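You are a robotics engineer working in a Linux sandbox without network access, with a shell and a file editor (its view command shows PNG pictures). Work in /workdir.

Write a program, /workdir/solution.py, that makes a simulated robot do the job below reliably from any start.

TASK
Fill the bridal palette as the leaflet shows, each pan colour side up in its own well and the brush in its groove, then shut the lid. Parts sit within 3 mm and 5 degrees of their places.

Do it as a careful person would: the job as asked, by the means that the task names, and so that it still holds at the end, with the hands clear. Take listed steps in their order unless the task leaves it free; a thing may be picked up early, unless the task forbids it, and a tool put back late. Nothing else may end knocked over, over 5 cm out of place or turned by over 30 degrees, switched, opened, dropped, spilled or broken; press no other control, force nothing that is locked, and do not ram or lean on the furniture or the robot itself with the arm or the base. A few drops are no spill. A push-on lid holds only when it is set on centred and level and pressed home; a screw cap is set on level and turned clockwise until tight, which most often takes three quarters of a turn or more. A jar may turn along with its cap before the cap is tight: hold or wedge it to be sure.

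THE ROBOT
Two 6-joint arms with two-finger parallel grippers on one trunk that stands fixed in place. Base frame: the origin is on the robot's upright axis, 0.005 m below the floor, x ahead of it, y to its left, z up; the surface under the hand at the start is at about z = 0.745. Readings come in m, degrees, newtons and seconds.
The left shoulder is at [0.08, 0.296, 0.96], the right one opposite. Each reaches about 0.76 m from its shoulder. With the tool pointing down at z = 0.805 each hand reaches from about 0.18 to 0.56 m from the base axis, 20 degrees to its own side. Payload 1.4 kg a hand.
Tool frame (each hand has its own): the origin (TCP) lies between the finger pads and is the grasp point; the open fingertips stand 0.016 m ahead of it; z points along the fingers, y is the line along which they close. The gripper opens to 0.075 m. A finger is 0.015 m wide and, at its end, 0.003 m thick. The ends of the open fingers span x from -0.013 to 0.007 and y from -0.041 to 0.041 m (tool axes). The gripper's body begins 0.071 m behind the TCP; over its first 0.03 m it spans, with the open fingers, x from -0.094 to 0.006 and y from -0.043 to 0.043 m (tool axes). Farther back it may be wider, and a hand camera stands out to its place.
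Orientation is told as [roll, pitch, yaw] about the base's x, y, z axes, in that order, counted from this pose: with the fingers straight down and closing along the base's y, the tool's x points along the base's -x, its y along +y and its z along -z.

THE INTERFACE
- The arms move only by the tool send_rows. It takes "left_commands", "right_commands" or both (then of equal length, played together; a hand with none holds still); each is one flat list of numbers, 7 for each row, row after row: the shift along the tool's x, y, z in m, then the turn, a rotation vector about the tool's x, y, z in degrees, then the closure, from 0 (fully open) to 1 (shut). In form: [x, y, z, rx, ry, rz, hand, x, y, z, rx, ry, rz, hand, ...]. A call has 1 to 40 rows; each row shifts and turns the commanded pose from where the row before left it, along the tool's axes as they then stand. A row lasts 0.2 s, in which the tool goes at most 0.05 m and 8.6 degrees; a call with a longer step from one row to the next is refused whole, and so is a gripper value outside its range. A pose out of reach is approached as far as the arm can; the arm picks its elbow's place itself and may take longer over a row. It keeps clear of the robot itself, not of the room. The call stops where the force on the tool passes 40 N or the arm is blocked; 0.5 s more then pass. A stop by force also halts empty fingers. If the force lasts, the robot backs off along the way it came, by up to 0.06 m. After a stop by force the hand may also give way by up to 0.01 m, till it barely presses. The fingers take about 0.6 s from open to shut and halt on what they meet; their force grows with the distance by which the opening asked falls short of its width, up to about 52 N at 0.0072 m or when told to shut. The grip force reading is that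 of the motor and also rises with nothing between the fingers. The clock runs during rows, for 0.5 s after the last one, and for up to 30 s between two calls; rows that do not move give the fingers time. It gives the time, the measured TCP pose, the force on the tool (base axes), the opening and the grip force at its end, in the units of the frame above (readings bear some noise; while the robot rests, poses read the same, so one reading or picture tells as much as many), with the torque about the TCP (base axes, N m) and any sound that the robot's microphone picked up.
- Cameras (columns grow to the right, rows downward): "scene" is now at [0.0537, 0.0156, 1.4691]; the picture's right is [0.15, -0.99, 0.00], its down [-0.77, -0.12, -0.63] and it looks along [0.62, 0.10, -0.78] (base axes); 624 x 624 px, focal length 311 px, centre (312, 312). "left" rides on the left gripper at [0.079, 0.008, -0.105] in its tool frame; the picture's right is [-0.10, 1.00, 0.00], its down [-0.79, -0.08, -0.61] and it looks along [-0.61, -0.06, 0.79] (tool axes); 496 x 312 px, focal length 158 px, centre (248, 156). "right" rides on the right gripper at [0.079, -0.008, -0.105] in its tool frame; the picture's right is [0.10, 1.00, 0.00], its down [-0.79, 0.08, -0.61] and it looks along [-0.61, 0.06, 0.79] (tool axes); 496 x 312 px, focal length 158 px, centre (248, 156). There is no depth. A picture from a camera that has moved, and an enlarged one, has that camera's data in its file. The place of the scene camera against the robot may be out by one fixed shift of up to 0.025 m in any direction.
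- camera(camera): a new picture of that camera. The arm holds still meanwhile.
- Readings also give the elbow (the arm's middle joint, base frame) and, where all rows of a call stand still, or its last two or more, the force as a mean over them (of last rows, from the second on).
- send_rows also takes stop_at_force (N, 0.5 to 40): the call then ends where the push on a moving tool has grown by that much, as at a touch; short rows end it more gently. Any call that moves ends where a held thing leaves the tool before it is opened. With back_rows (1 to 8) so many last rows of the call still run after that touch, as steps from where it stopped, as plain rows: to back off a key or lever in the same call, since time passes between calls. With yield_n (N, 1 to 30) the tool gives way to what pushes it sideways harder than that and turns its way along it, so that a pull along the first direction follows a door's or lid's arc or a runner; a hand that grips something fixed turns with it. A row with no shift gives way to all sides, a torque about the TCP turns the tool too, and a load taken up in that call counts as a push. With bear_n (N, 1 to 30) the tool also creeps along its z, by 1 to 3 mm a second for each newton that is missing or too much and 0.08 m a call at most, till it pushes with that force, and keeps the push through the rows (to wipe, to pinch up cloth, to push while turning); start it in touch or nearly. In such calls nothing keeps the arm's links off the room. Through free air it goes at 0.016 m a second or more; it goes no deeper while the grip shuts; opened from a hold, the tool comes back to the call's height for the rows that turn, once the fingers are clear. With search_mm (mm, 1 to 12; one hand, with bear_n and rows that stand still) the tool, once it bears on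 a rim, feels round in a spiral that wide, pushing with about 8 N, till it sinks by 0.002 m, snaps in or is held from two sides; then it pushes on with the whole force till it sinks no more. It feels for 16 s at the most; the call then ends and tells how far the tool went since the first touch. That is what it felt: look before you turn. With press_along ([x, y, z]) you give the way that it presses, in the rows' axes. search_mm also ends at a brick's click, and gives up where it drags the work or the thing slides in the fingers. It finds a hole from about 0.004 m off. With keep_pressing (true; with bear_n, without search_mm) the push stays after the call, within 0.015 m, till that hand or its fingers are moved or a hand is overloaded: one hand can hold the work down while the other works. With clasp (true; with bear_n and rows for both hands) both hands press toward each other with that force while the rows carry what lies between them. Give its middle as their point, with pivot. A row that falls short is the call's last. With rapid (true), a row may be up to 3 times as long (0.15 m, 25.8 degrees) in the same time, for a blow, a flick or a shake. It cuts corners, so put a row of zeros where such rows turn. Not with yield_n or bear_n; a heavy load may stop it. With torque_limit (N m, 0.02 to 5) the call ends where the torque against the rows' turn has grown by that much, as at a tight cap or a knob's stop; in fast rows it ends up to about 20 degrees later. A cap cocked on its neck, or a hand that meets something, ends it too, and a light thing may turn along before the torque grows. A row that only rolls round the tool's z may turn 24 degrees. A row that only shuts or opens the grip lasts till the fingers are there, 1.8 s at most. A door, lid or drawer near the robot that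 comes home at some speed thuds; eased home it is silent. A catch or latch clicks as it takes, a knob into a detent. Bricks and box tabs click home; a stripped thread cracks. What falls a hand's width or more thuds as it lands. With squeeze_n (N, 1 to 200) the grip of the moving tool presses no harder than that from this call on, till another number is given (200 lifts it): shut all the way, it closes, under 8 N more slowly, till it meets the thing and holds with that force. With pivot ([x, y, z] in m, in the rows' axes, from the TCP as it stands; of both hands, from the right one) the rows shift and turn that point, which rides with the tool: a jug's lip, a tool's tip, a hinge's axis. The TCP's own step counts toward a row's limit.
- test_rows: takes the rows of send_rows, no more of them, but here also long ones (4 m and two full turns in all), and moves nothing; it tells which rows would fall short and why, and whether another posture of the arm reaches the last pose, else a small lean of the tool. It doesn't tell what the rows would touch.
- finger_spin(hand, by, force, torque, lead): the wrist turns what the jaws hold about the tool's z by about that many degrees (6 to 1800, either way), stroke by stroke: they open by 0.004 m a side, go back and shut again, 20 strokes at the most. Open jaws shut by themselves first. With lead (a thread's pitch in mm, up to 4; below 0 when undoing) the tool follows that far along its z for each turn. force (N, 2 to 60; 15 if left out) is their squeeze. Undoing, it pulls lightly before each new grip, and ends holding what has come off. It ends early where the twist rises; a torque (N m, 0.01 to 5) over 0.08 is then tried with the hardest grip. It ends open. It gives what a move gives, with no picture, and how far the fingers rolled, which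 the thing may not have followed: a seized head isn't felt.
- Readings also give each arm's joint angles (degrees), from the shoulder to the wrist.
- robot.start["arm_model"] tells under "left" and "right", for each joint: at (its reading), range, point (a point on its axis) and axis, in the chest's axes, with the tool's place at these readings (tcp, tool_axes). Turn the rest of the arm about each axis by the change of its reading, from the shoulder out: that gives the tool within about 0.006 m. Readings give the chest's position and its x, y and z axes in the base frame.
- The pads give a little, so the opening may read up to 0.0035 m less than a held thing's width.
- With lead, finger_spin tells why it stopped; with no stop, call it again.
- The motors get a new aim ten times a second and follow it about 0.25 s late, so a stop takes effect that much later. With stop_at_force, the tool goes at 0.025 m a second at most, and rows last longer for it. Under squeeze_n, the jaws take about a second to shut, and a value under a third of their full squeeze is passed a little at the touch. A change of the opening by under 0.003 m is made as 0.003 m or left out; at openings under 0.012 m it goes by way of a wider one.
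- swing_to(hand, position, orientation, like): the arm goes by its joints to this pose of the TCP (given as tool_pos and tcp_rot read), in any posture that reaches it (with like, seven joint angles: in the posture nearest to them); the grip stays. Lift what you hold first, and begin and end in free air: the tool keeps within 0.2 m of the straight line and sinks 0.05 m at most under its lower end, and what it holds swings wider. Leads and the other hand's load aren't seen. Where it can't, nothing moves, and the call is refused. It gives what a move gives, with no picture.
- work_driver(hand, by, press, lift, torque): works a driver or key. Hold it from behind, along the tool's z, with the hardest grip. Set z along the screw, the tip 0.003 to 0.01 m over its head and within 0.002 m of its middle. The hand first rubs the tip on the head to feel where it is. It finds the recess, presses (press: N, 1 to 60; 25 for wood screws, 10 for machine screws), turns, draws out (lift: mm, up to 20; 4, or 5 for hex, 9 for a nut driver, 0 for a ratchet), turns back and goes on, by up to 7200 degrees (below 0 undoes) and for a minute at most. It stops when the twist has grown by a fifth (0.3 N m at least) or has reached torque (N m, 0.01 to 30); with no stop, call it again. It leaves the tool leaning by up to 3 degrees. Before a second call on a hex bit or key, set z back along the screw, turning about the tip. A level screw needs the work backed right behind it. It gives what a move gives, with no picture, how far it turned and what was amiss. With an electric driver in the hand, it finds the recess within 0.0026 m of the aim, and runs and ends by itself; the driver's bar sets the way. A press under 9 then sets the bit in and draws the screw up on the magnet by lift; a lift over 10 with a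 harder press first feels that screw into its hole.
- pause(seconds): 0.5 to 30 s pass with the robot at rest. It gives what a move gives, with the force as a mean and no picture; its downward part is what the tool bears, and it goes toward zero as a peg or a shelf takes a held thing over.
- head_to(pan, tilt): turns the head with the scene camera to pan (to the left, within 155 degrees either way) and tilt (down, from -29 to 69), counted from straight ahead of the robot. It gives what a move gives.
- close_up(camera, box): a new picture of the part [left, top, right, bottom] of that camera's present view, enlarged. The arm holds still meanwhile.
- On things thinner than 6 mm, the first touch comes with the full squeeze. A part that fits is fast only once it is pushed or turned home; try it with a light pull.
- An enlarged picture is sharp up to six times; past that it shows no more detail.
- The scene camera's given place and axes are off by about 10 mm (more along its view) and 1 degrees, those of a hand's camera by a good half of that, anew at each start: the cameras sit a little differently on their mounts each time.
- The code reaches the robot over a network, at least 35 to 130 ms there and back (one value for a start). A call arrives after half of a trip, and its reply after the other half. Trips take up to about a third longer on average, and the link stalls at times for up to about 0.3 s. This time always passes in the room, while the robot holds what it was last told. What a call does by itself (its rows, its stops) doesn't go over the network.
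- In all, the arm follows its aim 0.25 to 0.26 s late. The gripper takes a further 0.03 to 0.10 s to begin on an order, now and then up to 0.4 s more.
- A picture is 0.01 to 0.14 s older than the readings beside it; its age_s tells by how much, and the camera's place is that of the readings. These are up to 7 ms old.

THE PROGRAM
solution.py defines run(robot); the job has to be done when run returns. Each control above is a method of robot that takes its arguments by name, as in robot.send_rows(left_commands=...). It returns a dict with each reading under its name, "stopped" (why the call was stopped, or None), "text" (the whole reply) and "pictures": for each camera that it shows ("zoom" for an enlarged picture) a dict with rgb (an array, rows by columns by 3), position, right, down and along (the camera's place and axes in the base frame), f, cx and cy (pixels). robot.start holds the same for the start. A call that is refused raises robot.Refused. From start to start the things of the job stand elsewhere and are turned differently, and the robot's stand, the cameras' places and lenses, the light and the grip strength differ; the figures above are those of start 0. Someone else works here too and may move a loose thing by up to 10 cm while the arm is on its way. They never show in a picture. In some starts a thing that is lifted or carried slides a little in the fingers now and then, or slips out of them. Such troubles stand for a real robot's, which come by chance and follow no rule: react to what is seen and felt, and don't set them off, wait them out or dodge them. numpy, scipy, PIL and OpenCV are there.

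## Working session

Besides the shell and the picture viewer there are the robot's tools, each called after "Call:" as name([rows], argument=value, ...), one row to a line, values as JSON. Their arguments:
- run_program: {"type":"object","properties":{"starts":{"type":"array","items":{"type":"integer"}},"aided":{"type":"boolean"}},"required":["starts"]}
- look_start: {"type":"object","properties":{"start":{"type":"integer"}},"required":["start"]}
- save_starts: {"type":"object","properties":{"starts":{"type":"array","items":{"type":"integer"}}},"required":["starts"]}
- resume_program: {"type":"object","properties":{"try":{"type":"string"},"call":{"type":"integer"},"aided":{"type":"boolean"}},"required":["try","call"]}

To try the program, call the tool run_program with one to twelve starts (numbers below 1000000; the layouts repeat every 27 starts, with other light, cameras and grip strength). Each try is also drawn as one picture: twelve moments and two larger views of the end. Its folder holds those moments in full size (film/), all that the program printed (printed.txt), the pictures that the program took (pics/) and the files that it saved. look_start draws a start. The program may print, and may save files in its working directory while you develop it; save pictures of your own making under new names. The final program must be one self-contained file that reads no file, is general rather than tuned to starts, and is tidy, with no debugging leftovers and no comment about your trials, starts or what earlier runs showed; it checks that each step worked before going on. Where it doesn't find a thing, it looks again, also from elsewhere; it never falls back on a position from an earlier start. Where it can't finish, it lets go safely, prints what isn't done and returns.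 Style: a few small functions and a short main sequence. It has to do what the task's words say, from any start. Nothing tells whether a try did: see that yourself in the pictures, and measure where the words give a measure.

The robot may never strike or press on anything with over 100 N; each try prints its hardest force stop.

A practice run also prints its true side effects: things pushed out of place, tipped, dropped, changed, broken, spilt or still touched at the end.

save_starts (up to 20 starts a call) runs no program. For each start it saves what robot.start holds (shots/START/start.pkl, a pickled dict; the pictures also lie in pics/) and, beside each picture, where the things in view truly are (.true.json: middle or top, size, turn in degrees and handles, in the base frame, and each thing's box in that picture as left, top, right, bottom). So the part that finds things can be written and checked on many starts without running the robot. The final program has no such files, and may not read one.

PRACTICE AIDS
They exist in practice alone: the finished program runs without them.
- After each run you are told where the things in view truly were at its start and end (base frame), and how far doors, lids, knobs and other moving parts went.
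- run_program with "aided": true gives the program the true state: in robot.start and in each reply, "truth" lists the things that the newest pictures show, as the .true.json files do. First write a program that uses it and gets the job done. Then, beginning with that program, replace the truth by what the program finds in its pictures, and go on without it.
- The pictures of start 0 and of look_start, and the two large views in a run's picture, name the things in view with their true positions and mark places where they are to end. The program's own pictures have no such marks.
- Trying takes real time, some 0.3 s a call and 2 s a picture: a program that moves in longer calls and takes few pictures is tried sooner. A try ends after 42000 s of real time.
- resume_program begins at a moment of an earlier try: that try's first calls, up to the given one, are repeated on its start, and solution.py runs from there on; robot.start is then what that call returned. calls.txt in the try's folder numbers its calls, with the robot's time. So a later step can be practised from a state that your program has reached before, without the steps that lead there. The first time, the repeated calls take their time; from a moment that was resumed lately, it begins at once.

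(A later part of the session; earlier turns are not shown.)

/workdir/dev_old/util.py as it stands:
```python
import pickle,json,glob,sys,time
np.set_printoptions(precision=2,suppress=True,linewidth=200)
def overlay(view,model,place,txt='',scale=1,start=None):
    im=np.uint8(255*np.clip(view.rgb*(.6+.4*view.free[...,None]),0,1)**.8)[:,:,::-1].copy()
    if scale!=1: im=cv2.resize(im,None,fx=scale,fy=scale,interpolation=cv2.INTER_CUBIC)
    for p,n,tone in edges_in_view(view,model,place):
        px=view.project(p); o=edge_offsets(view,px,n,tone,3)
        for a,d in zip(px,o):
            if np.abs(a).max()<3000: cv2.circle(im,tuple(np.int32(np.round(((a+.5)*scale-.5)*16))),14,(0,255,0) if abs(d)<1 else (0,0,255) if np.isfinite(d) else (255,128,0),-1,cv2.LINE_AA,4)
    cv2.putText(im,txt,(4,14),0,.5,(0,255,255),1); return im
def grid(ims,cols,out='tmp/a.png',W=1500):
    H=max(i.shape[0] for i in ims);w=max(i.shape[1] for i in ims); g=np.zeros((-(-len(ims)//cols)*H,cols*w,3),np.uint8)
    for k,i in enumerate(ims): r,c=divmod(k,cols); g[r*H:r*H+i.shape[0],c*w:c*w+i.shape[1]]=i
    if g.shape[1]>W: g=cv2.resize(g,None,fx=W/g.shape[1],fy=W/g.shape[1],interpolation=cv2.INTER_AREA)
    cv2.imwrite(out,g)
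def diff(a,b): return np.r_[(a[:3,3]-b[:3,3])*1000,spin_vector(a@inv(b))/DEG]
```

```bash
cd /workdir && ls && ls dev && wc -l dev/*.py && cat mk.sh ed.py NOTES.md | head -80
```

```text
NOTES.md
dev
dev_old
dsl.py
ed.py
mk.sh
pics
rd.py
replay.py
runs
shots
sm.py
solution.py
start0
t.sh
tmp
a_geom.py
c_vision.py
d_arm.py
e_scene.py
exp1.py
exp2.py
exp3.py
exp4.py
f_plan.py
g_parts.py
h_palette.py
i_main.py
kin.py
util.py
z_debug.py
   86 dev/a_geom.py
  311 dev/c_vision.py
  227 dev/d_arm.py
  221 dev/e_scene.py
   35 dev/exp1.py
   30 dev/exp2.py
   49 dev/exp3.py
   49 dev/exp4.py
   97 dev/f_plan.py
  130 dev/g_parts.py
  153 dev/h_palette.py
   83 dev/i_main.py
   41 dev/kin.py
   27 dev/util.py
   96 dev/z_debug.py
 1635 total
#!/bin/sh
# builds the dev version of solution.py (with tracing); "mk.sh final" builds the clean one
cd /workdir; cat dev/[a-y]_*.py > solution.py
[ "$1" = final ] || cat dev/util.py dev/z_debug.py >> solution.py
python3 -c "import ast;ast.parse(open('solution.py').read())"
def sub(f,a,b,n=1):
    p=f'/workdir/dev/{f}.py'; s=open(p).read(); assert a in s,(f,a[:60]); open(p,'w').write(s.replace(a,b) if n==0 else s.replace(a,b,n))
def cut(f,a,b,new):
    p=f'/workdir/dev/{f}.py'; s=open(p).read(); i=s.index(a); j=s.index(b,i+1) if b else len(s); open(p,'w').write(s[:i]+new+s[j:])
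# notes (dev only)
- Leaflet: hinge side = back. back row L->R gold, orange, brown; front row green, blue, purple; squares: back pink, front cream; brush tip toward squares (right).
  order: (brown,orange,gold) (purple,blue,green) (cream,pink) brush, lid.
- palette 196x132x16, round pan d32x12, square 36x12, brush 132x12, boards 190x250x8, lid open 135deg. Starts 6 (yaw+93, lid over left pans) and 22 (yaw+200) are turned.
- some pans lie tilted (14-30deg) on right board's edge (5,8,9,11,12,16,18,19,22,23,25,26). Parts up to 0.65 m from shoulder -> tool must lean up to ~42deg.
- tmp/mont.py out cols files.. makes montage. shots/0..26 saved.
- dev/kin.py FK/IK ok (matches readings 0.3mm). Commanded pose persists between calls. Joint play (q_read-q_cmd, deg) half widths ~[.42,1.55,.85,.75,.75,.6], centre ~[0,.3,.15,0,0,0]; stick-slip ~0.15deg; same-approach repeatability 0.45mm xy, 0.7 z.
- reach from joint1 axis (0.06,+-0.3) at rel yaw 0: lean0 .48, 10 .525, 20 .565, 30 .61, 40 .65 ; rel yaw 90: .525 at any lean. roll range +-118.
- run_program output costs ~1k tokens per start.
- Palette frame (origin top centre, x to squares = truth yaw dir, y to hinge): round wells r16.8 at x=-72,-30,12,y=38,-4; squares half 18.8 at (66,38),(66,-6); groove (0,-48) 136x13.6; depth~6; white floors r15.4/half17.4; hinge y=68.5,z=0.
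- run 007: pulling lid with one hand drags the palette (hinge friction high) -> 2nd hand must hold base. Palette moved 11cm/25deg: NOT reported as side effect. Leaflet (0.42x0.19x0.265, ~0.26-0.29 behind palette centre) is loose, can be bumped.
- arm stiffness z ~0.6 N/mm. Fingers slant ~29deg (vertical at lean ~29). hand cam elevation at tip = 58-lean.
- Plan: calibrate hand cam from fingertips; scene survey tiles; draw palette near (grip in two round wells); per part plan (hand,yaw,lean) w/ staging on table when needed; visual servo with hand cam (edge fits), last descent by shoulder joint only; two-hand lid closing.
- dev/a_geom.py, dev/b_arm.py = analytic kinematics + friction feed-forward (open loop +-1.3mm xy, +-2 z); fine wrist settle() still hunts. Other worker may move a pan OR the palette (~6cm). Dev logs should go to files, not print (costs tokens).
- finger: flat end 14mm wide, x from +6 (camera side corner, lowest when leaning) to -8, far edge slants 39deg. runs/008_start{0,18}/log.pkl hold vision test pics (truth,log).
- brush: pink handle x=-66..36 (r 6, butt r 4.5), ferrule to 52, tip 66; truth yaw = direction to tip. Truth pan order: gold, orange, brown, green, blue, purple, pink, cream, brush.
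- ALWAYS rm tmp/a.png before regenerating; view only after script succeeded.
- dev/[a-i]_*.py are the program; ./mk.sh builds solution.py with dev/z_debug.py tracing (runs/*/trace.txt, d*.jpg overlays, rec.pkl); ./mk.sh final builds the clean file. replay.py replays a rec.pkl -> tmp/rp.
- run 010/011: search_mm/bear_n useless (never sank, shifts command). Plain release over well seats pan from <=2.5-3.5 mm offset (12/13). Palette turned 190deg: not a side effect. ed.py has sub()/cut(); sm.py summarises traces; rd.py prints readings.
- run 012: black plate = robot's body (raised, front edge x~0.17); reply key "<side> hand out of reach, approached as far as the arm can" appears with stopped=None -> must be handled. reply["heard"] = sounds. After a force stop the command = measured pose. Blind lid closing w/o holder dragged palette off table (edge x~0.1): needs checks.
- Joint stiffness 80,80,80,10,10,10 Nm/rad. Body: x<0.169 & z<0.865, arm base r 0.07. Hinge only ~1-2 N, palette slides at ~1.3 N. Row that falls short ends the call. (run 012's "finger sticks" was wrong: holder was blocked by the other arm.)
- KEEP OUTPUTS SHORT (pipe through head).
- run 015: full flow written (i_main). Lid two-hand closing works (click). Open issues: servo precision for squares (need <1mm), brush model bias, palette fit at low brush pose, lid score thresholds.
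```

```bash
cd /workdir && cat dev/a_geom.py dev/c_vision.py
```

```text
"""Fills the bridal palette as its leaflet shows and shuts the lid.

The scene camera finds the things. Each grip and each fit is then steered by the hand's own camera,
which measures the part against the fingers and against its well. Lengths are in m, poses are 4x4.
"""
import itertools
from collections import Counter
from contextlib import suppress

import cv2
import numpy as np
from numpy.linalg import inv, norm
from scipy.spatial.transform import Rotation

MM = 0.001
DEG = np.pi / 180
UP = np.array([0.0, 0.0, 1.0])
DOWNWARD = np.diag([-1.0, 1.0, -1.0])


class Trouble(Exception):
    """A step did not work and has to be begun anew."""


# ---------------------------------------------------------------- poses

def pose(point=(0, 0, 0), axes=None):
    result = np.eye(4)
    result[:3, 3] = point
    if axes is not None:
        result[:3, :3] = axes
    return result


def spin(vector):
    return cv2.Rodrigues(np.asarray(vector, float))[0]


def spin_vector(axes):
    return Rotation.from_matrix(axes[:3, :3]).as_rotvec()


def level(point, yaw):
    return pose(point, spin(UP * yaw))


def heading(place):
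    return np.arctan2(-place[0, 1], place[1, 1])


def slope(place):
    return np.arccos(np.clip(place[2, 2], -1, 1))


def wrap(angle, period=2 * np.pi):
    return (angle + period / 2) % period - period / 2


def carry(place, points):
    """Points given in the frame of a pose, or of each of many poses, as they lie outside it."""
    shift = place[..., None, :3, 3] if place.ndim > 2 else place[:3, 3]
    return np.asarray(points) @ np.swapaxes(place[..., :3, :3], -1, -2) + shift


def lattice(*axes):
    return np.array(list(itertools.product(*axes)), float)


def raised(place, height):
    return pose(UP * height) @ place


def blend(start, end, share):
    turn = spin(spin_vector(end[:3, :3] @ start[:3, :3].T) * share)
    return pose(start[:3, 3] + share * (end[:3, 3] - start[:3, 3]), turn @ start[:3, :3])


def step_count(start, end, stride, turn):
    step = inv(start) @ end
    return int(max(norm(step[:3, 3]) / stride, norm(spin_vector(step)) / turn)) + 1


def hand_pose(point, yaw, lean, bank=0.0):
    """Fingers at a point, leaning from straight down toward the direction yaw, and sideways by bank."""
    return pose(point, spin(UP * yaw) @ spin([bank, 0, 0]) @ spin([0, -lean, 0]) @ DOWNWARD)


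# ---------------------------------------------------------------- the things

# The leaflet: the parts in the order of its steps, and their places in mm from the middle of the palette's top,
# with x toward the square wells and y toward the hinge. The brush's bristles point along x.
LEAFLET = {"brown": (12, 38), "orange": (-30, 38), "gold": (-72, 38),
           "purple": (12, -4), "blue": (-30, -4), "green": (-72, -4),
           "cream": (65.2, -6), "pink": (65.2, 38), "brush": (0, -48)}
SQUARES = ("cream", "pink")
# Hue and its spread in degrees, least and most saturation, in a picture that is balanced on the table's wood.
WOOD = np.array([0.76, 0.58, 0.36])
COLOURS = {"brown": (15, 10, 0.3, 0.68), "orange": (19, 8, 0.68, 1), "gold": (37, 11, 0.7, 1),
           "purple": (300, 24, 0.3, 1), "blue": (230, 22, 0.28, 1), "green": (115, 30, 0.3, 1),
           "cream": (39, 12, 0.2, 0.45), "pink": (351, 13, 0.33, 0.8), "brush": (352, 13, 0.4, 1),
           "lid": (350, 14, 0.18, 1), "wood": (32, 9, 0.38, 0.85), "felt": (25, 40, 0.05, 0.36)}
PALETTE = np.array([98, 66, 16]) * MM        # half length, half width, height
HINGE, LID_LENGTH, LID_THICKNESS, LID_OPEN = 68.5 * MM, 134 * MM, 11 * MM, 135 * DEG
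WELL_DEPTH, PART_HEIGHT, BOARD_HEIGHT = 6 * MM, 12 * MM, 8 * MM
HANDLE = np.array([[-66, -57, -46, 10, 36], [4.5, 5.5, 6, 6, 5.8]]) * MM       # the brush's radius along its length


def half_width(name):
    return (6 if name == "brush" else 18 if name in SQUARES else 16) * MM


def stand(name):
    """How high a part's origin (a pan's top, the brush's axis) lies over what it rests on."""
    return PART_HEIGHT / 2 if name == "brush" else PART_HEIGHT


def seat(name):
    return pose((*np.array(LEAFLET[name]) * MM, stand(name) - WELL_DEPTH))


def symmetries(name):
    count = 1 if name == "brush" else 4 if name in SQUARES else 36
    return np.array([level((0, 0, 0), 2 * np.pi * k / count) for k in range(count)])


def body(name, margin=0.0):
    """Points whose hull is the part."""
    if name == "brush":
        return lattice((-1, 1), (-1, 1), (-1, 1)) * (np.array([66, 6, 6]) * MM + margin)
    half = half_width(name) + margin
    top = lattice((-half, half), (-half, half), (0,)) if name in SQUARES else circle(half, 16)[0]
    return np.vstack([top, top - UP * PART_HEIGHT])


def base_body(margin=0.0):
    return lattice((-1, 1), (-1, 1), (-1, 0)) * (PALETTE + (margin, margin, 0))


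def lid_pose(angle):
    """The lid in the palette's frame: its origin is on the hinge, and when shut it lies along -y."""
    return pose((0, HINGE, 0), spin([-angle, 0, 0]))


def lid_body(margin=0.0):
    return lattice((-PALETTE[0] - margin, PALETTE[0] + margin), (0, -LID_LENGTH - 4 * margin), (0, LID_THICKNESS + margin))


def circle(radius, count=48):
    """Points of an outline and the way it runs there, anticlockwise."""
    angles = (np.arange(count) + 0.5) * 2 * np.pi / count
    outward = np.c_[np.cos(angles), np.sin(angles), 0 * angles]
    return radius * outward, np.cross(UP, outward)


def rectangle(half_x, half_y, count=48):
    outward = np.repeat([[1.0, 0, 0], [0, 1, 0], [-1, 0, 0], [0, -1, 0]], count // 4, axis=0)
    along = np.cross(UP, outward)
    return (outward + along * np.tile(np.linspace(-0.88, 0.88, count // 4), 4)[:, None]) * (half_x, half_y, 0), along


def pan_ring(name, margin, count=48):
    half = half_width(name) + margin
    return rectangle(half, half, count) if name in SQUARES else circle(half, count)


def handle_outline(eye):
    """The border of the brush's coloured handle as seen from the eye."""
    toward = np.array([0, *eye[1:]]) / norm(eye[1:])
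    across = np.cross(toward, (1, 0, 0))
    lengths, arc = np.linspace(-63, 33, 28), np.linspace(-1, 1, 9)
    grazing = np.arccos(6 * MM / norm(eye[1:]))
    runs = [(lengths, -grazing + 0 * lengths), (lengths[::-1], grazing + 0 * lengths), (36 + 0 * arc, arc),
            (-66 + 0 * arc, np.pi + arc if eye[0] < HANDLE[0, 0] else -arc)]
    lines = [np.outer(x * MM, (1, 0, 0)) + np.interp(x * MM, *HANDLE)[:, None]
             * (np.outer(np.cos(angle), toward) + np.outer(np.sin(angle), across)) for x, angle in runs]
    along = np.vstack([np.diff(line, axis=0) for line in lines])
    return np.vstack([(line[1:] + line[:-1]) / 2 for line in lines]), along / norm(along, axis=1)[:, None]


def part_model(name):
    """A model tells for an eye in its own frame the edges in view: (points, directions, tone on their left)."""
    if name == "brush":
        return lambda eye: [(*handle_outline(eye), name)]
    return lambda eye: [(*pan_ring(name, -0.7 * MM, 96), name)]


def floor_outline(name, eye):
    """The border of what shows of an empty well's bright floor."""
    middle = seat(name)[:3, 3] * (1, 1, 0)
    order = np.inf if name in SQUARES else 2
    rim, floor = (0.75 * MM, 0.0), (-0.9 * MM, 0.4 * MM - WELL_DEPTH)
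    edges = []
    for (margin, height), (other_margin, other_height) in ((rim, floor), (floor, rim)):
        points, along = pan_ring(name, margin, 40)
        points = points + middle + UP * height
        through = eye + (points - eye) * (other_height - eye[2]) / (height - eye[2])
        shown = norm((through - middle)[:, :2], order, axis=1) < half_width(name) + other_margin - 0.3 * MM
        edges.append((points[shown], along[shown], "bright"))
    return edges


def palette_model(filled):
    """The palette with the parts that are in it, given with their poses in its frame."""
    def model(eye):
        points, along = rectangle(*PALETTE[:2], 120)
        facing = np.sum(np.cross(along, UP) * (eye - points), axis=1) > 0
        clear = ~facing & (along[:, 0] > -0.5)
        edges = [(points[clear], -along[clear], "bright")]
        for name in list(LEAFLET)[:-1]:
            if name in filled:
                points, along = pan_ring(name, -0.7 * MM, 32)
                edges.append((carry(filled[name], points), along @ filled[name][:3, :3].T, name))
            else:
                edges += floor_outline(name, eye)
        return edges
    return model


# ---------------------------------------------------------------- seeing

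def camera_pose(picture):
    axes = np.column_stack([picture[key] for key in ("right", "down", "along")])
    return pose(picture["position"], Rotation.from_matrix(axes).as_matrix())


class View:
    """A picture with its camera's pose."""

    def __init__(self, picture, place, gains=1.0):
        self.rgb = cv2.GaussianBlur(np.float32(np.asarray(picture["rgb"]) / 255 * gains), (0, 0), 0.7)
        self.place, self.focus = place, picture["f"]
        self.centre = np.array([picture["cx"], picture["cy"]]) - 0.5
        self.free = np.zeros(self.rgb.shape[:2], np.float32)
        self.free[3:-3, 3:-3] = 1

    def project(self, points):
        local = carry(inv(self.place), points)
        return self.centre + self.focus * local[..., :2] / np.maximum(local[..., 2:], 0.01)

    def eye(self, place):
        return carry(inv(place), self.place[:3, 3])

    def cover(self, points):
        """Rules out the part of the picture that a convex body hides."""
        hull = cv2.convexHull(np.int32(np.round(self.project(points))))
        cv2.fillConvexPoly(self.free, hull, 0)


class Camera:
    def __init__(self, robot, name):
        self.robot, self.name = robot, name
        self.whole = robot.start["pictures"][name]
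        colours = View(self.whole, pose()).rgb
        rows, columns = colours.shape[:2]
        colours = colours[rows // 3:, :] if name == "scene" else colours[:rows // 2, columns // 5:-columns // 5]
        self.gains = WOOD / np.median(colours[likeness(colours, "wood") > 0.5], axis=0)

    def view(self, place, points):
        """A new picture, enlarged to the points, with the camera at that pose."""
        pixels = View(self.whole, place).project(points)
        size = np.array(np.shape(self.whole["rgb"])[1::-1])
        low, high = np.clip([pixels.min(axis=0), pixels.max(axis=0)], 0, size)
        half = size / 2 * np.clip(np.max((high - low) / size), 1 / 7, 0.95)
        middle = np.clip((low + high) / 2, half, size - half)
        box = [int(value) for value in (*(middle - half), *(middle + half))]
        return View(self.robot.close_up(camera=self.name, box=box)["pictures"]["zoom"], place, self.gains)


def sample(image, pixels):
    grid = np.float32(pixels).reshape(-1, pixels.shape[-2], 2)
    return cv2.remap(image, grid, None, cv2.INTER_LINEAR).reshape(pixels.shape[:-1] + image.shape[2:])


def disc(radius):
    return cv2.getStructuringElement(cv2.MORPH_ELLIPSE, (2 * radius + 1, 2 * radius + 1))


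def likeness(rgb, tone, slack=0.0):
    """From 0 to 1, how well colours match one of COLOURS."""
    hsv = cv2.cvtColor(np.float32(rgb).reshape(1, -1, 3), cv2.COLOR_RGB2HSV).reshape(rgb.shape)
    hue, spread, least, most = COLOURS[tone]
    return (np.clip((spread - np.abs(wrap(hsv[..., 0] - hue, 360))) / 4 + 0.5 + slack, 0, 1)
            * np.clip(np.minimum(hsv[..., 1] - least, most + 0.04 - hsv[..., 1]) / 0.08 + 0.5 + slack, 0, 1))


def resemblance(rgb, own):
    """From 0 to 1, how well colours pass for a given one in more or less light."""
    ratios = np.log((rgb + 0.06) / (own + 0.06))
    return np.exp(-(ratios.mean(axis=-1) / 0.6) ** 2 - ratios.var(axis=-1) / 0.15 ** 2)


def edge_strength(inner, outer, tone):
    """How clearly the colours on the two sides of a line tell an edge of that tone."""
    scale = np.maximum(norm(inner, axis=-1), norm(outer, axis=-1)) + 0.05
    if tone == "bright":
        return np.maximum((inner - outer).sum(-1), 0) / 1.7 / scale
    return likeness(inner, tone, 0.5) * (1 - 0.5 * likeness(outer, tone)) * norm(inner - outer, axis=-1) / scale


def edges_in_view(view, model, place):
    """The model's edges at that pose: their points, the outward normals in the picture, and their tones."""
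    for points, along, tone in model(view.eye(place)):
        if len(points):
            run = view.project(carry(place, points + along * 1e-4)) - view.project(carry(place, points))
            yield carry(place, points), run[:, ::-1] * (-1, 1) / (norm(run, axis=1)[:, None] + 1e-12), tone


def seek(view, model, place, span, depths=(0,)):
    """Shifts the model across the line of sight to where its edges show best."""
    sight = place[:3, 3] - view.place[:3, 3]
    across = np.cross(sight, view.place[:3, 1])
    axes = np.array([axis / norm(axis) for axis in (across, np.cross(sight, across), sight)])
    steps = np.linspace(-span, span, 25)
    shifts = lattice(steps, steps, depths) @ axes
    reach = max(2.0, 0.09 * span * view.focus / norm(sight))
    score = np.zeros(len(shifts))
    for points, normals, tone in edges_in_view(view, model, place):
        pixels, normals = view.project(points[::2] + shifts[:, None]), normals[::2] * reach
        strength = edge_strength(sample(view.rgb, pixels - normals), sample(view.rgb, pixels + normals), tone)
        score += (np.minimum(strength, 0.5 if tone == "bright" else 0.15) * sample(view.free, pixels)).sum(axis=1)
    return pose(shifts[np.argmax(score)]) @ place


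def edge_offsets(view, pixels, normals, tone, reach):
    """How far along each normal the true edge lies, in pixels; NaN where none shows."""
    steps = np.arange(-reach - 3, reach + 3.1, 0.5)
    lines = pixels[:, None] + normals[:, None] * steps[:, None]
    beside = normals[:, None, ::-1] * (1, -1)
    colours = sum(sample(view.rgb, lines + beside * side) for side in (-1.5, 0, 1.5)) / 3
    change = (colours[:, 2:] - colours[:, :-2])[:, 4:-4]
    inner, outer = colours[:, :-10], colours[:, 10:]
    free = sample(view.free, pixels) > 0.5
    if tone == "bright":
        steep = np.maximum(-change.sum(-1), 0) / 1.7
        fitting = edge_strength(inner, outer, tone) / (norm(outer, axis=-1) + 0.05)
    else:
        steep = norm(change, axis=-1)
        inside = colours[:, :len(steps) // 2 - 2]
        inside = inside[(likeness(inside, tone, 1.5) > 0.5) & free[:, None]]
        if len(inside) < 20:
            return np.full(len(pixels), np.nan)
        fitting = resemblance(inner, np.median(inside, axis=0))
        if reach < 4 and tone != "brush":
            deepest = inner[:, :1]
            fitting = fitting * np.exp(-(norm(inner - deepest, axis=-1) / (0.15 * norm(deepest, axis=-1) + 0.02)) ** 2)
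    rows = np.arange(len(pixels))
    peak = np.argmax(steep * fitting, axis=1)
    shown = (fitting[rows, peak] > 0.25) & ((norm(inner - outer, axis=-1) - 0.04 * norm(inner, axis=-1))[rows, peak] > 0.012)
    for _ in range(3):
        peak = np.clip(peak, 1, steep.shape[1] - 2)
        before, at, after = (steep[rows, peak + k] for k in (-1, 0, 1))
        offsets = steps[peak + 5] + 0.25 * (after - before) / np.maximum(2 * at - before - after, 1e-6)
        peak = peak + np.argmax([before, at, after], axis=0) - 1
    shown &= (at >= before) & (at >= after) & free
    return np.where(shown, offsets, np.nan)


def fit(view, model, start, doubt, reaches=(12, 8, 5, 3, 3, 3)):
    """Fits a model's pose to the picture's edges. Doubt is how far off (m, rad) the start may be.

    Returns the pose and the share of the edges in view that were found where it puts them.
    """
    place, firmness = start, np.repeat(1 / np.array(doubt), 3)
    for reach in reaches:
        groups = list(edges_in_view(view, model, place))
        points, normals = (np.vstack([group[k] for group in groups]) for k in (0, 1))
        offsets = np.concatenate([edge_offsets(view, view.project(p), n, tone, reach) for p, n, tone in groups])
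        in_view = np.sum(sample(view.free, view.project(points)) > 0.5)
        found = np.isfinite(offsets)
        if found.sum() < 12:
            return start, 0.0
        points, normals, offsets = points[found], normals[found], offsets[found]
        pull = np.sum((view.project(points + np.eye(3)[:, None] * 1e-5) - view.project(points)) * normals, -1).T / 1e-5
        slopes = np.c_[pull, np.cross(points - place[:3, 3], pull)]
        back = np.r_[start[:3, 3] - place[:3, 3], spin_vector(start @ inv(place))]
        step = np.zeros(6)
        for width in reach * np.array([1, 0.6, 0.4, 0.3, 0.25]):
            weights = 1 / (1 + ((offsets - slopes @ step) / width) ** 2) ** 2 / (reach / 4) ** 2
            step = np.linalg.solve(slopes.T * weights @ slopes + np.diag(firmness ** 2),
                                   slopes.T * weights @ offsets + firmness ** 2 * back)
        place = pose(place[:3, 3] + step[:3], spin(step[3:]) @ place[:3, :3])
    close = np.abs(offsets - slopes @ step) < np.clip(0.5 * MM * norm(pull, axis=1), 1, 2)
    return place, close.sum() / max(in_view, 40)


def fingertips(view, darkness):
    """The pixels of the two dark fingertips that rise from the picture's lower edge."""
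    dark = np.uint8(view.rgb.max(axis=2) < darkness * np.percentile(view.rgb.max(axis=2), 70))
    solid = cv2.morphologyEx(dark, cv2.MORPH_OPEN, disc(4))
    labels = cv2.connectedComponents(solid)[1]
    tips = []
    for half in np.array_split(labels[-1], 2):
        finger = np.uint8(labels == np.bincount(half, half > 0).argmax())
        rows, columns = np.nonzero(cv2.dilate(finger, disc(8)) & dark)
        tips.append((columns[rows < rows.min() + 4].mean(), rows.min()))
    return np.array(tips)
```

```bash
cd /workdir && cat dev/d_arm.py
```

```text
# ---------------------------------------------------------------- arms

SIDES = {"left": 1, "right": -1}
TIP = pose((6 * MM, 0, 16 * MM))            # the fingertips in the tool frame; hand poses refer to them
WIDEST = 75 * MM
WRIST_TO_TIP = TIP[:3, 3] + (0.044, 0, 0.1662)
UPPER_ARM, FOREARM, ELBOW_KINK, WRIST = 0.264, np.hypot(0.245, 0.06), np.arctan2(0.06, 0.245), 0.0741
JOINT_RANGE = np.array([[-100, -40, 30, -80, -75, -112], [100, 100, 160, 84, 75, 112]]) * DEG
PLAY = np.array([0.38, 1.5, 0.85, 0.75, 0.72, 0.65]) * DEG     # how far friction lets each joint trail its aim
SAG = np.array([0, 0.28, 0.1, 0, 0, 0]) * DEG
STIFFNESS = np.array([80, 80, 80, 10, 10, 10])                 # of the joints, in N m per radian
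TRUNK_FRONT, TRUNK_TOP, SHOULDER_RADIUS = 0.169, 0.865, 0.07


def arm_root(side):
    return np.array([0.06, 0.3 * SIDES[side], 0.96])


def forward(side, joints):
    """The hand pose for these joint angles."""
    pitches = np.cumsum(joints[1:4]) - (0, ELBOW_KINK, 0)
    links = np.array([UPPER_ARM, FOREARM, WRIST])
    swing = spin(UP * joints[0])
    wrist = swing @ (0.02 + links @ np.sin(pitches), 0, links @ np.cos(pitches))
    axes = swing @ spin([0, pitches[2], 0]) @ spin([joints[4], 0, 0]) @ spin(UP * joints[5])
    return pose(arm_root(side) + wrist + axes @ WRIST_TO_TIP, axes)


def inverse(side, hands):
    """The joint angles for one hand pose or many; out of reach the elbow comes out straight."""
    x, y, z = np.moveaxis(hands[..., :3, 3] - hands[..., :3, :3] @ WRIST_TO_TIP - arm_root(side), -1, 0)
    swing = np.arctan2(y, x)
    cos, sin = np.cos(swing)[..., None], np.sin(swing)[..., None]
    outward, sideways = cos * hands[..., 0, :] + sin * hands[..., 1, :], cos * hands[..., 1, :] - sin * hands[..., 0, :]
    pitch = np.arctan2(outward[..., 2], hands[..., 2, 2]) % (2 * np.pi)
    out, up = np.hypot(x, y) - 0.02 - WRIST * np.sin(pitch), z - WRIST * np.cos(pitch)
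    bend = np.arccos(np.clip((out ** 2 + up ** 2 - UPPER_ARM ** 2 - FOREARM ** 2) / (2 * UPPER_ARM * FOREARM), -1, 1))
    shoulder = np.arctan2(out, up) - np.arctan2(FOREARM * np.sin(bend), UPPER_ARM + FOREARM * np.cos(bend))
    elbow = bend + ELBOW_KINK
    return np.stack([swing, shoulder, elbow, pitch - shoulder - elbow, -np.arcsin(np.clip(sideways[..., 2], -1, 1)),
                     np.arctan2(sideways[..., 0], sideways[..., 1])], axis=-1)


def finger_points(opening, heights):
    """Corners of both fingers' cross-sections at these distances behind the tips, in the hand's frame."""
    return np.array([[(x, side * (opening / 2 + y), -height) for height in heights
                      for x in np.linspace(0, -14 * MM - 0.8 * height, 3) for y in (0, 3 * MM + 0.28 * height)]
                     for side in (-1, 1)])


BULK = np.vstack([lattice((-100, -50, 0), (-55, 0, 55), (-87,)), lattice((84,), (-20, 20), (-112,)),
                  lattice((98,), (-20, 20), (-130,))]) * MM         # corners of the gripper's body and its camera


class Arm:
    """One arm as its motors read it, driven so as to make up for the friction of its joints."""

    def __init__(self, robot, side):
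        self.robot, self.side = robot, side
        self.heard = ""
        self.note(robot.start)
        self.aim = self.joints.copy()
        self.aim_known = False
        self.trend = np.zeros(6)
        self.closure = 0.0

    def note(self, reply):
        self.heard += str(reply.get("heard", ""))
        self.load = reply[self.side + "_contact_force"][2]
        axes = Rotation.from_euler("xyz", reply[self.side + "_tcp_rot"], degrees=True).as_matrix() @ DOWNWARD
        self.read = pose(reply[self.side + "_tool_pos"], axes) @ TIP
        self.joints = inverse(self.side, self.read)
        self.opening = reply[self.side + "_opening"]

    def send(self, aims, **options):
        """Plays rows through these sets of joint aims."""
        tools = [forward(self.side, aim) @ inv(TIP) for aim in [self.aim, *aims]]
        rows = []
        for before, after in zip(tools, tools[1:]):
            count = step_count(before, after, 0.048, 8.3 * DEG)
            for k in range(count):
                step = inv(blend(before, after, k / count)) @ blend(before, after, (k + 1) / count)
                rows += [float(value) for value in (*step[:3, 3], *spin_vector(step) / DEG, self.closure)]
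        self.aim = aims[-1].copy()
        for first in range(0, len(rows), 280):
            reply = self.robot.send_rows(**{self.side + "_commands": rows[first:first + 280]}, **options)
            self.note(reply)
            if reply["stopped"] or "out of reach" in reply["text"]:
                self.aim, self.aim_known = self.joints - SAG, False
                raise Trouble(f"the {self.side} arm was stopped short")

    def drive(self, targets, stride, **options):
        """Goes in straight lines through the targets, each joint led by as much as it trails."""
        here, joints, aims = self.read, self.joints, []
        for target in targets:
            count = step_count(here, target, stride, 6 * DEG)
            shares = np.arange(1, count + 1) / count
            if target is targets[-1]:
                shares = np.r_[shares[:-1], 1 - np.array([0.4, 0.12, 0]) / count]
            for share in shares:
                step = inverse(self.side, blend(here, target, share)) - joints
                joints = joints + step
                self.trend = np.clip(self.trend + np.clip(step / (0.03 * DEG), -1, 1), -1, 1)
                aims.append(joints + self.trend * PLAY - SAG)
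            here = target
        self.send(aims + aims[-1:], **options)

    def renew_aim(self):
        """In free air, makes the motors' aim known again after a stop or a press has shifted it."""
        if not self.aim_known:
            tool = self.read @ inv(TIP)
            self.aim, self.aim_known, self.trend = self.joints.copy(), True, np.zeros(6)
            angles = Rotation.from_matrix(tool[:3, :3] @ DOWNWARD).as_euler("xyz", degrees=True)
            self.note(self.robot.swing_to(hand=self.side, position=tool[:3, 3].tolist(), orientation=angles.tolist()))

    def bear(self, force):
        """Presses straight down on what the hand touches, with each joint aimed as far off as that bends it."""
        levers = np.array([(forward(self.side, self.joints + step) - forward(self.side, self.joints))[2, 3]
                           for step in np.eye(6) * 1e-5]) / 1e-5
        self.trend = np.zeros(6)
        self.send(np.linspace(self.aim, self.joints - SAG - force * levers / STIFFNESS, 6)[1:])

    def spread(self, opening):
        """Sets the opening for the next move."""
        self.closure = float(np.clip(1 - opening / WIDEST, 0, 1))

    def work_fingers(self, opening, **options):
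        """Opens or shuts the fingers, with the joints eased first so that the hand stays where it is."""
        self.trend = np.zeros(6)
        self.send([self.joints - SAG])
        self.spread(opening)
        self.send([self.aim] * 2, **options)


class Hand(Arm):
    """An arm with its camera. Its poses are told in the scene camera's world, to which each look ties it."""

    def __init__(self, robot, side):
        super().__init__(robot, side)
        self.camera = Camera(robot, side)
        self.mount = inv(self.read) @ camera_pose(self.camera.whole)
        self.shift, self.twist = pose(), pose()
        self.corrections = []
        self.holding = None

    @property
    def place(self):
        return self.shift @ self.read @ self.twist

    def correct(self, place):
        self.shift = pose(place[:3, 3] - self.read[:3, 3])
        self.twist = pose(axes=self.read[:3, :3].T @ place[:3, :3])

    def still_holds(self):
        if self.holding and self.opening < 2 * half_width(self.holding[0]) - 6 * MM:
            self.holding = None
        return bool(self.holding)

    def remember(self):
        self.corrections.append(np.r_[self.shift[:3, 3], spin_vector(self.twist)])

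    def recall(self, other):
        """Goes back to the usual correction, since the last look may have been at a thing that had been moved."""
        if self.corrections or other.corrections:
            self.shift = pose(np.median(self.corrections * 2 + other.corrections[:3], axis=0)[:3])
        if self.corrections:
            self.twist = pose(axes=spin(np.median(self.corrections, axis=0)[3:]))

    def as_read(self, places):
        return inv(self.shift) @ places @ inv(self.twist)

    def strain(self, places):
        """A cost of poses that grows as a joint nears the end of its range, or the hand the robot's trunk."""
        joints, corners = inverse(self.side, self.as_read(places)), carry(self.as_read(places), BULK)
        leeway = np.minimum(joints - JOINT_RANGE[0], JOINT_RANGE[1] - joints).min(axis=-1)
        gap = np.minimum(np.maximum(corners[..., 0] - TRUNK_FRONT, corners[..., 2] - TRUNK_TOP),
                         norm((corners - arm_root(self.side))[..., :2], axis=-1) - SHOULDER_RADIUS).min(axis=-1)
        return (np.exp(1 - leeway / (8 * DEG)) + np.exp(3.5 - gap / (6 * MM)) + 0.2 * joints[..., 5] ** 2
                + 100 * ((leeway < -5 * DEG) | (gap < 5 * MM)))

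    def over(self, place, height):
        """The pose raised by that height, and drawn toward the shoulder as far as the arm needs it."""
        inward = (arm_root(self.side) - place[:3, 3]) * (1, 1, 0)
        shares = np.linspace(0, 2 * height, 8)
        places = np.array([pose(UP * height + inward * share) @ place for share in shares])
        return places[np.argmin(self.strain(places) + 40 * shares)]

    def go(self, *places, stride=0.03, **options):
        self.drive([self.as_read(place) for place in places], stride, **options)

    def touch_down(self, target, beyond):
        """Sinks to the target, and on by no more than beyond. Tells whether something bears the hand."""
        for depth in np.arange(4 * MM, beyond + 1 * MM, 4 * MM):
            self.go(raised(target, -depth), stride=0.005)
            if (self.place - target)[2, 3] + depth > 3.5 * MM:
                return True
        return False

    def park(self):
        rest = self.shift @ hand_pose((0.25, 0.48 * SIDES[self.side], 0.92), 0, 0) @ self.twist
        rise = max(0, 0.9 - self.read[2, 3])
        for way in ([self.over(self.place, rise / 2), self.over(self.place, rise), rest], [rest]):
            if norm((rest - self.place)[:3, 3]) > 0.03:
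                with suppress(Trouble):
                    self.go(*way, stride=0.04)
        self.renew_aim()

    def look(self, points):
        view = self.camera.view(self.place @ self.mount, points)
        for finger in finger_points(self.opening - 1 * MM, (-1 * MM, 70 * MM)):
            view.cover(carry(self.place, finger))
        return view

    def sight_fingers(self):
        """Finds where the camera sits on its mount, from where it sees the open fingertips."""
        for darkness in (0.42, 0.36, 0.5) * 2:
            tips = np.array([(0, side * (self.opening / 2 + 1.2 * MM), 0) for side in (-1, 1)])
            view = self.camera.view(self.mount, tips * 1.6)
            rays = np.c_[(fingertips(view, darkness) - view.centre) / view.focus, (1, 1)] @ self.mount[:3, :3].T
            across = [np.eye(3) - np.outer(ray, ray) / (ray @ ray) for ray in rays]
            eye = np.linalg.solve(sum(across), across[0] @ tips[0] + across[1] @ tips[1])
            if norm(across[0] @ (eye - tips[0])) < 0.8 * MM and norm(eye - self.mount[:3, 3]) < 25 * MM:
                self.mount[:3, 3] = eye
                return
            self.go(pose((0, -0.04 * SIDES[self.side], -0.01)) @ self.place)
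```

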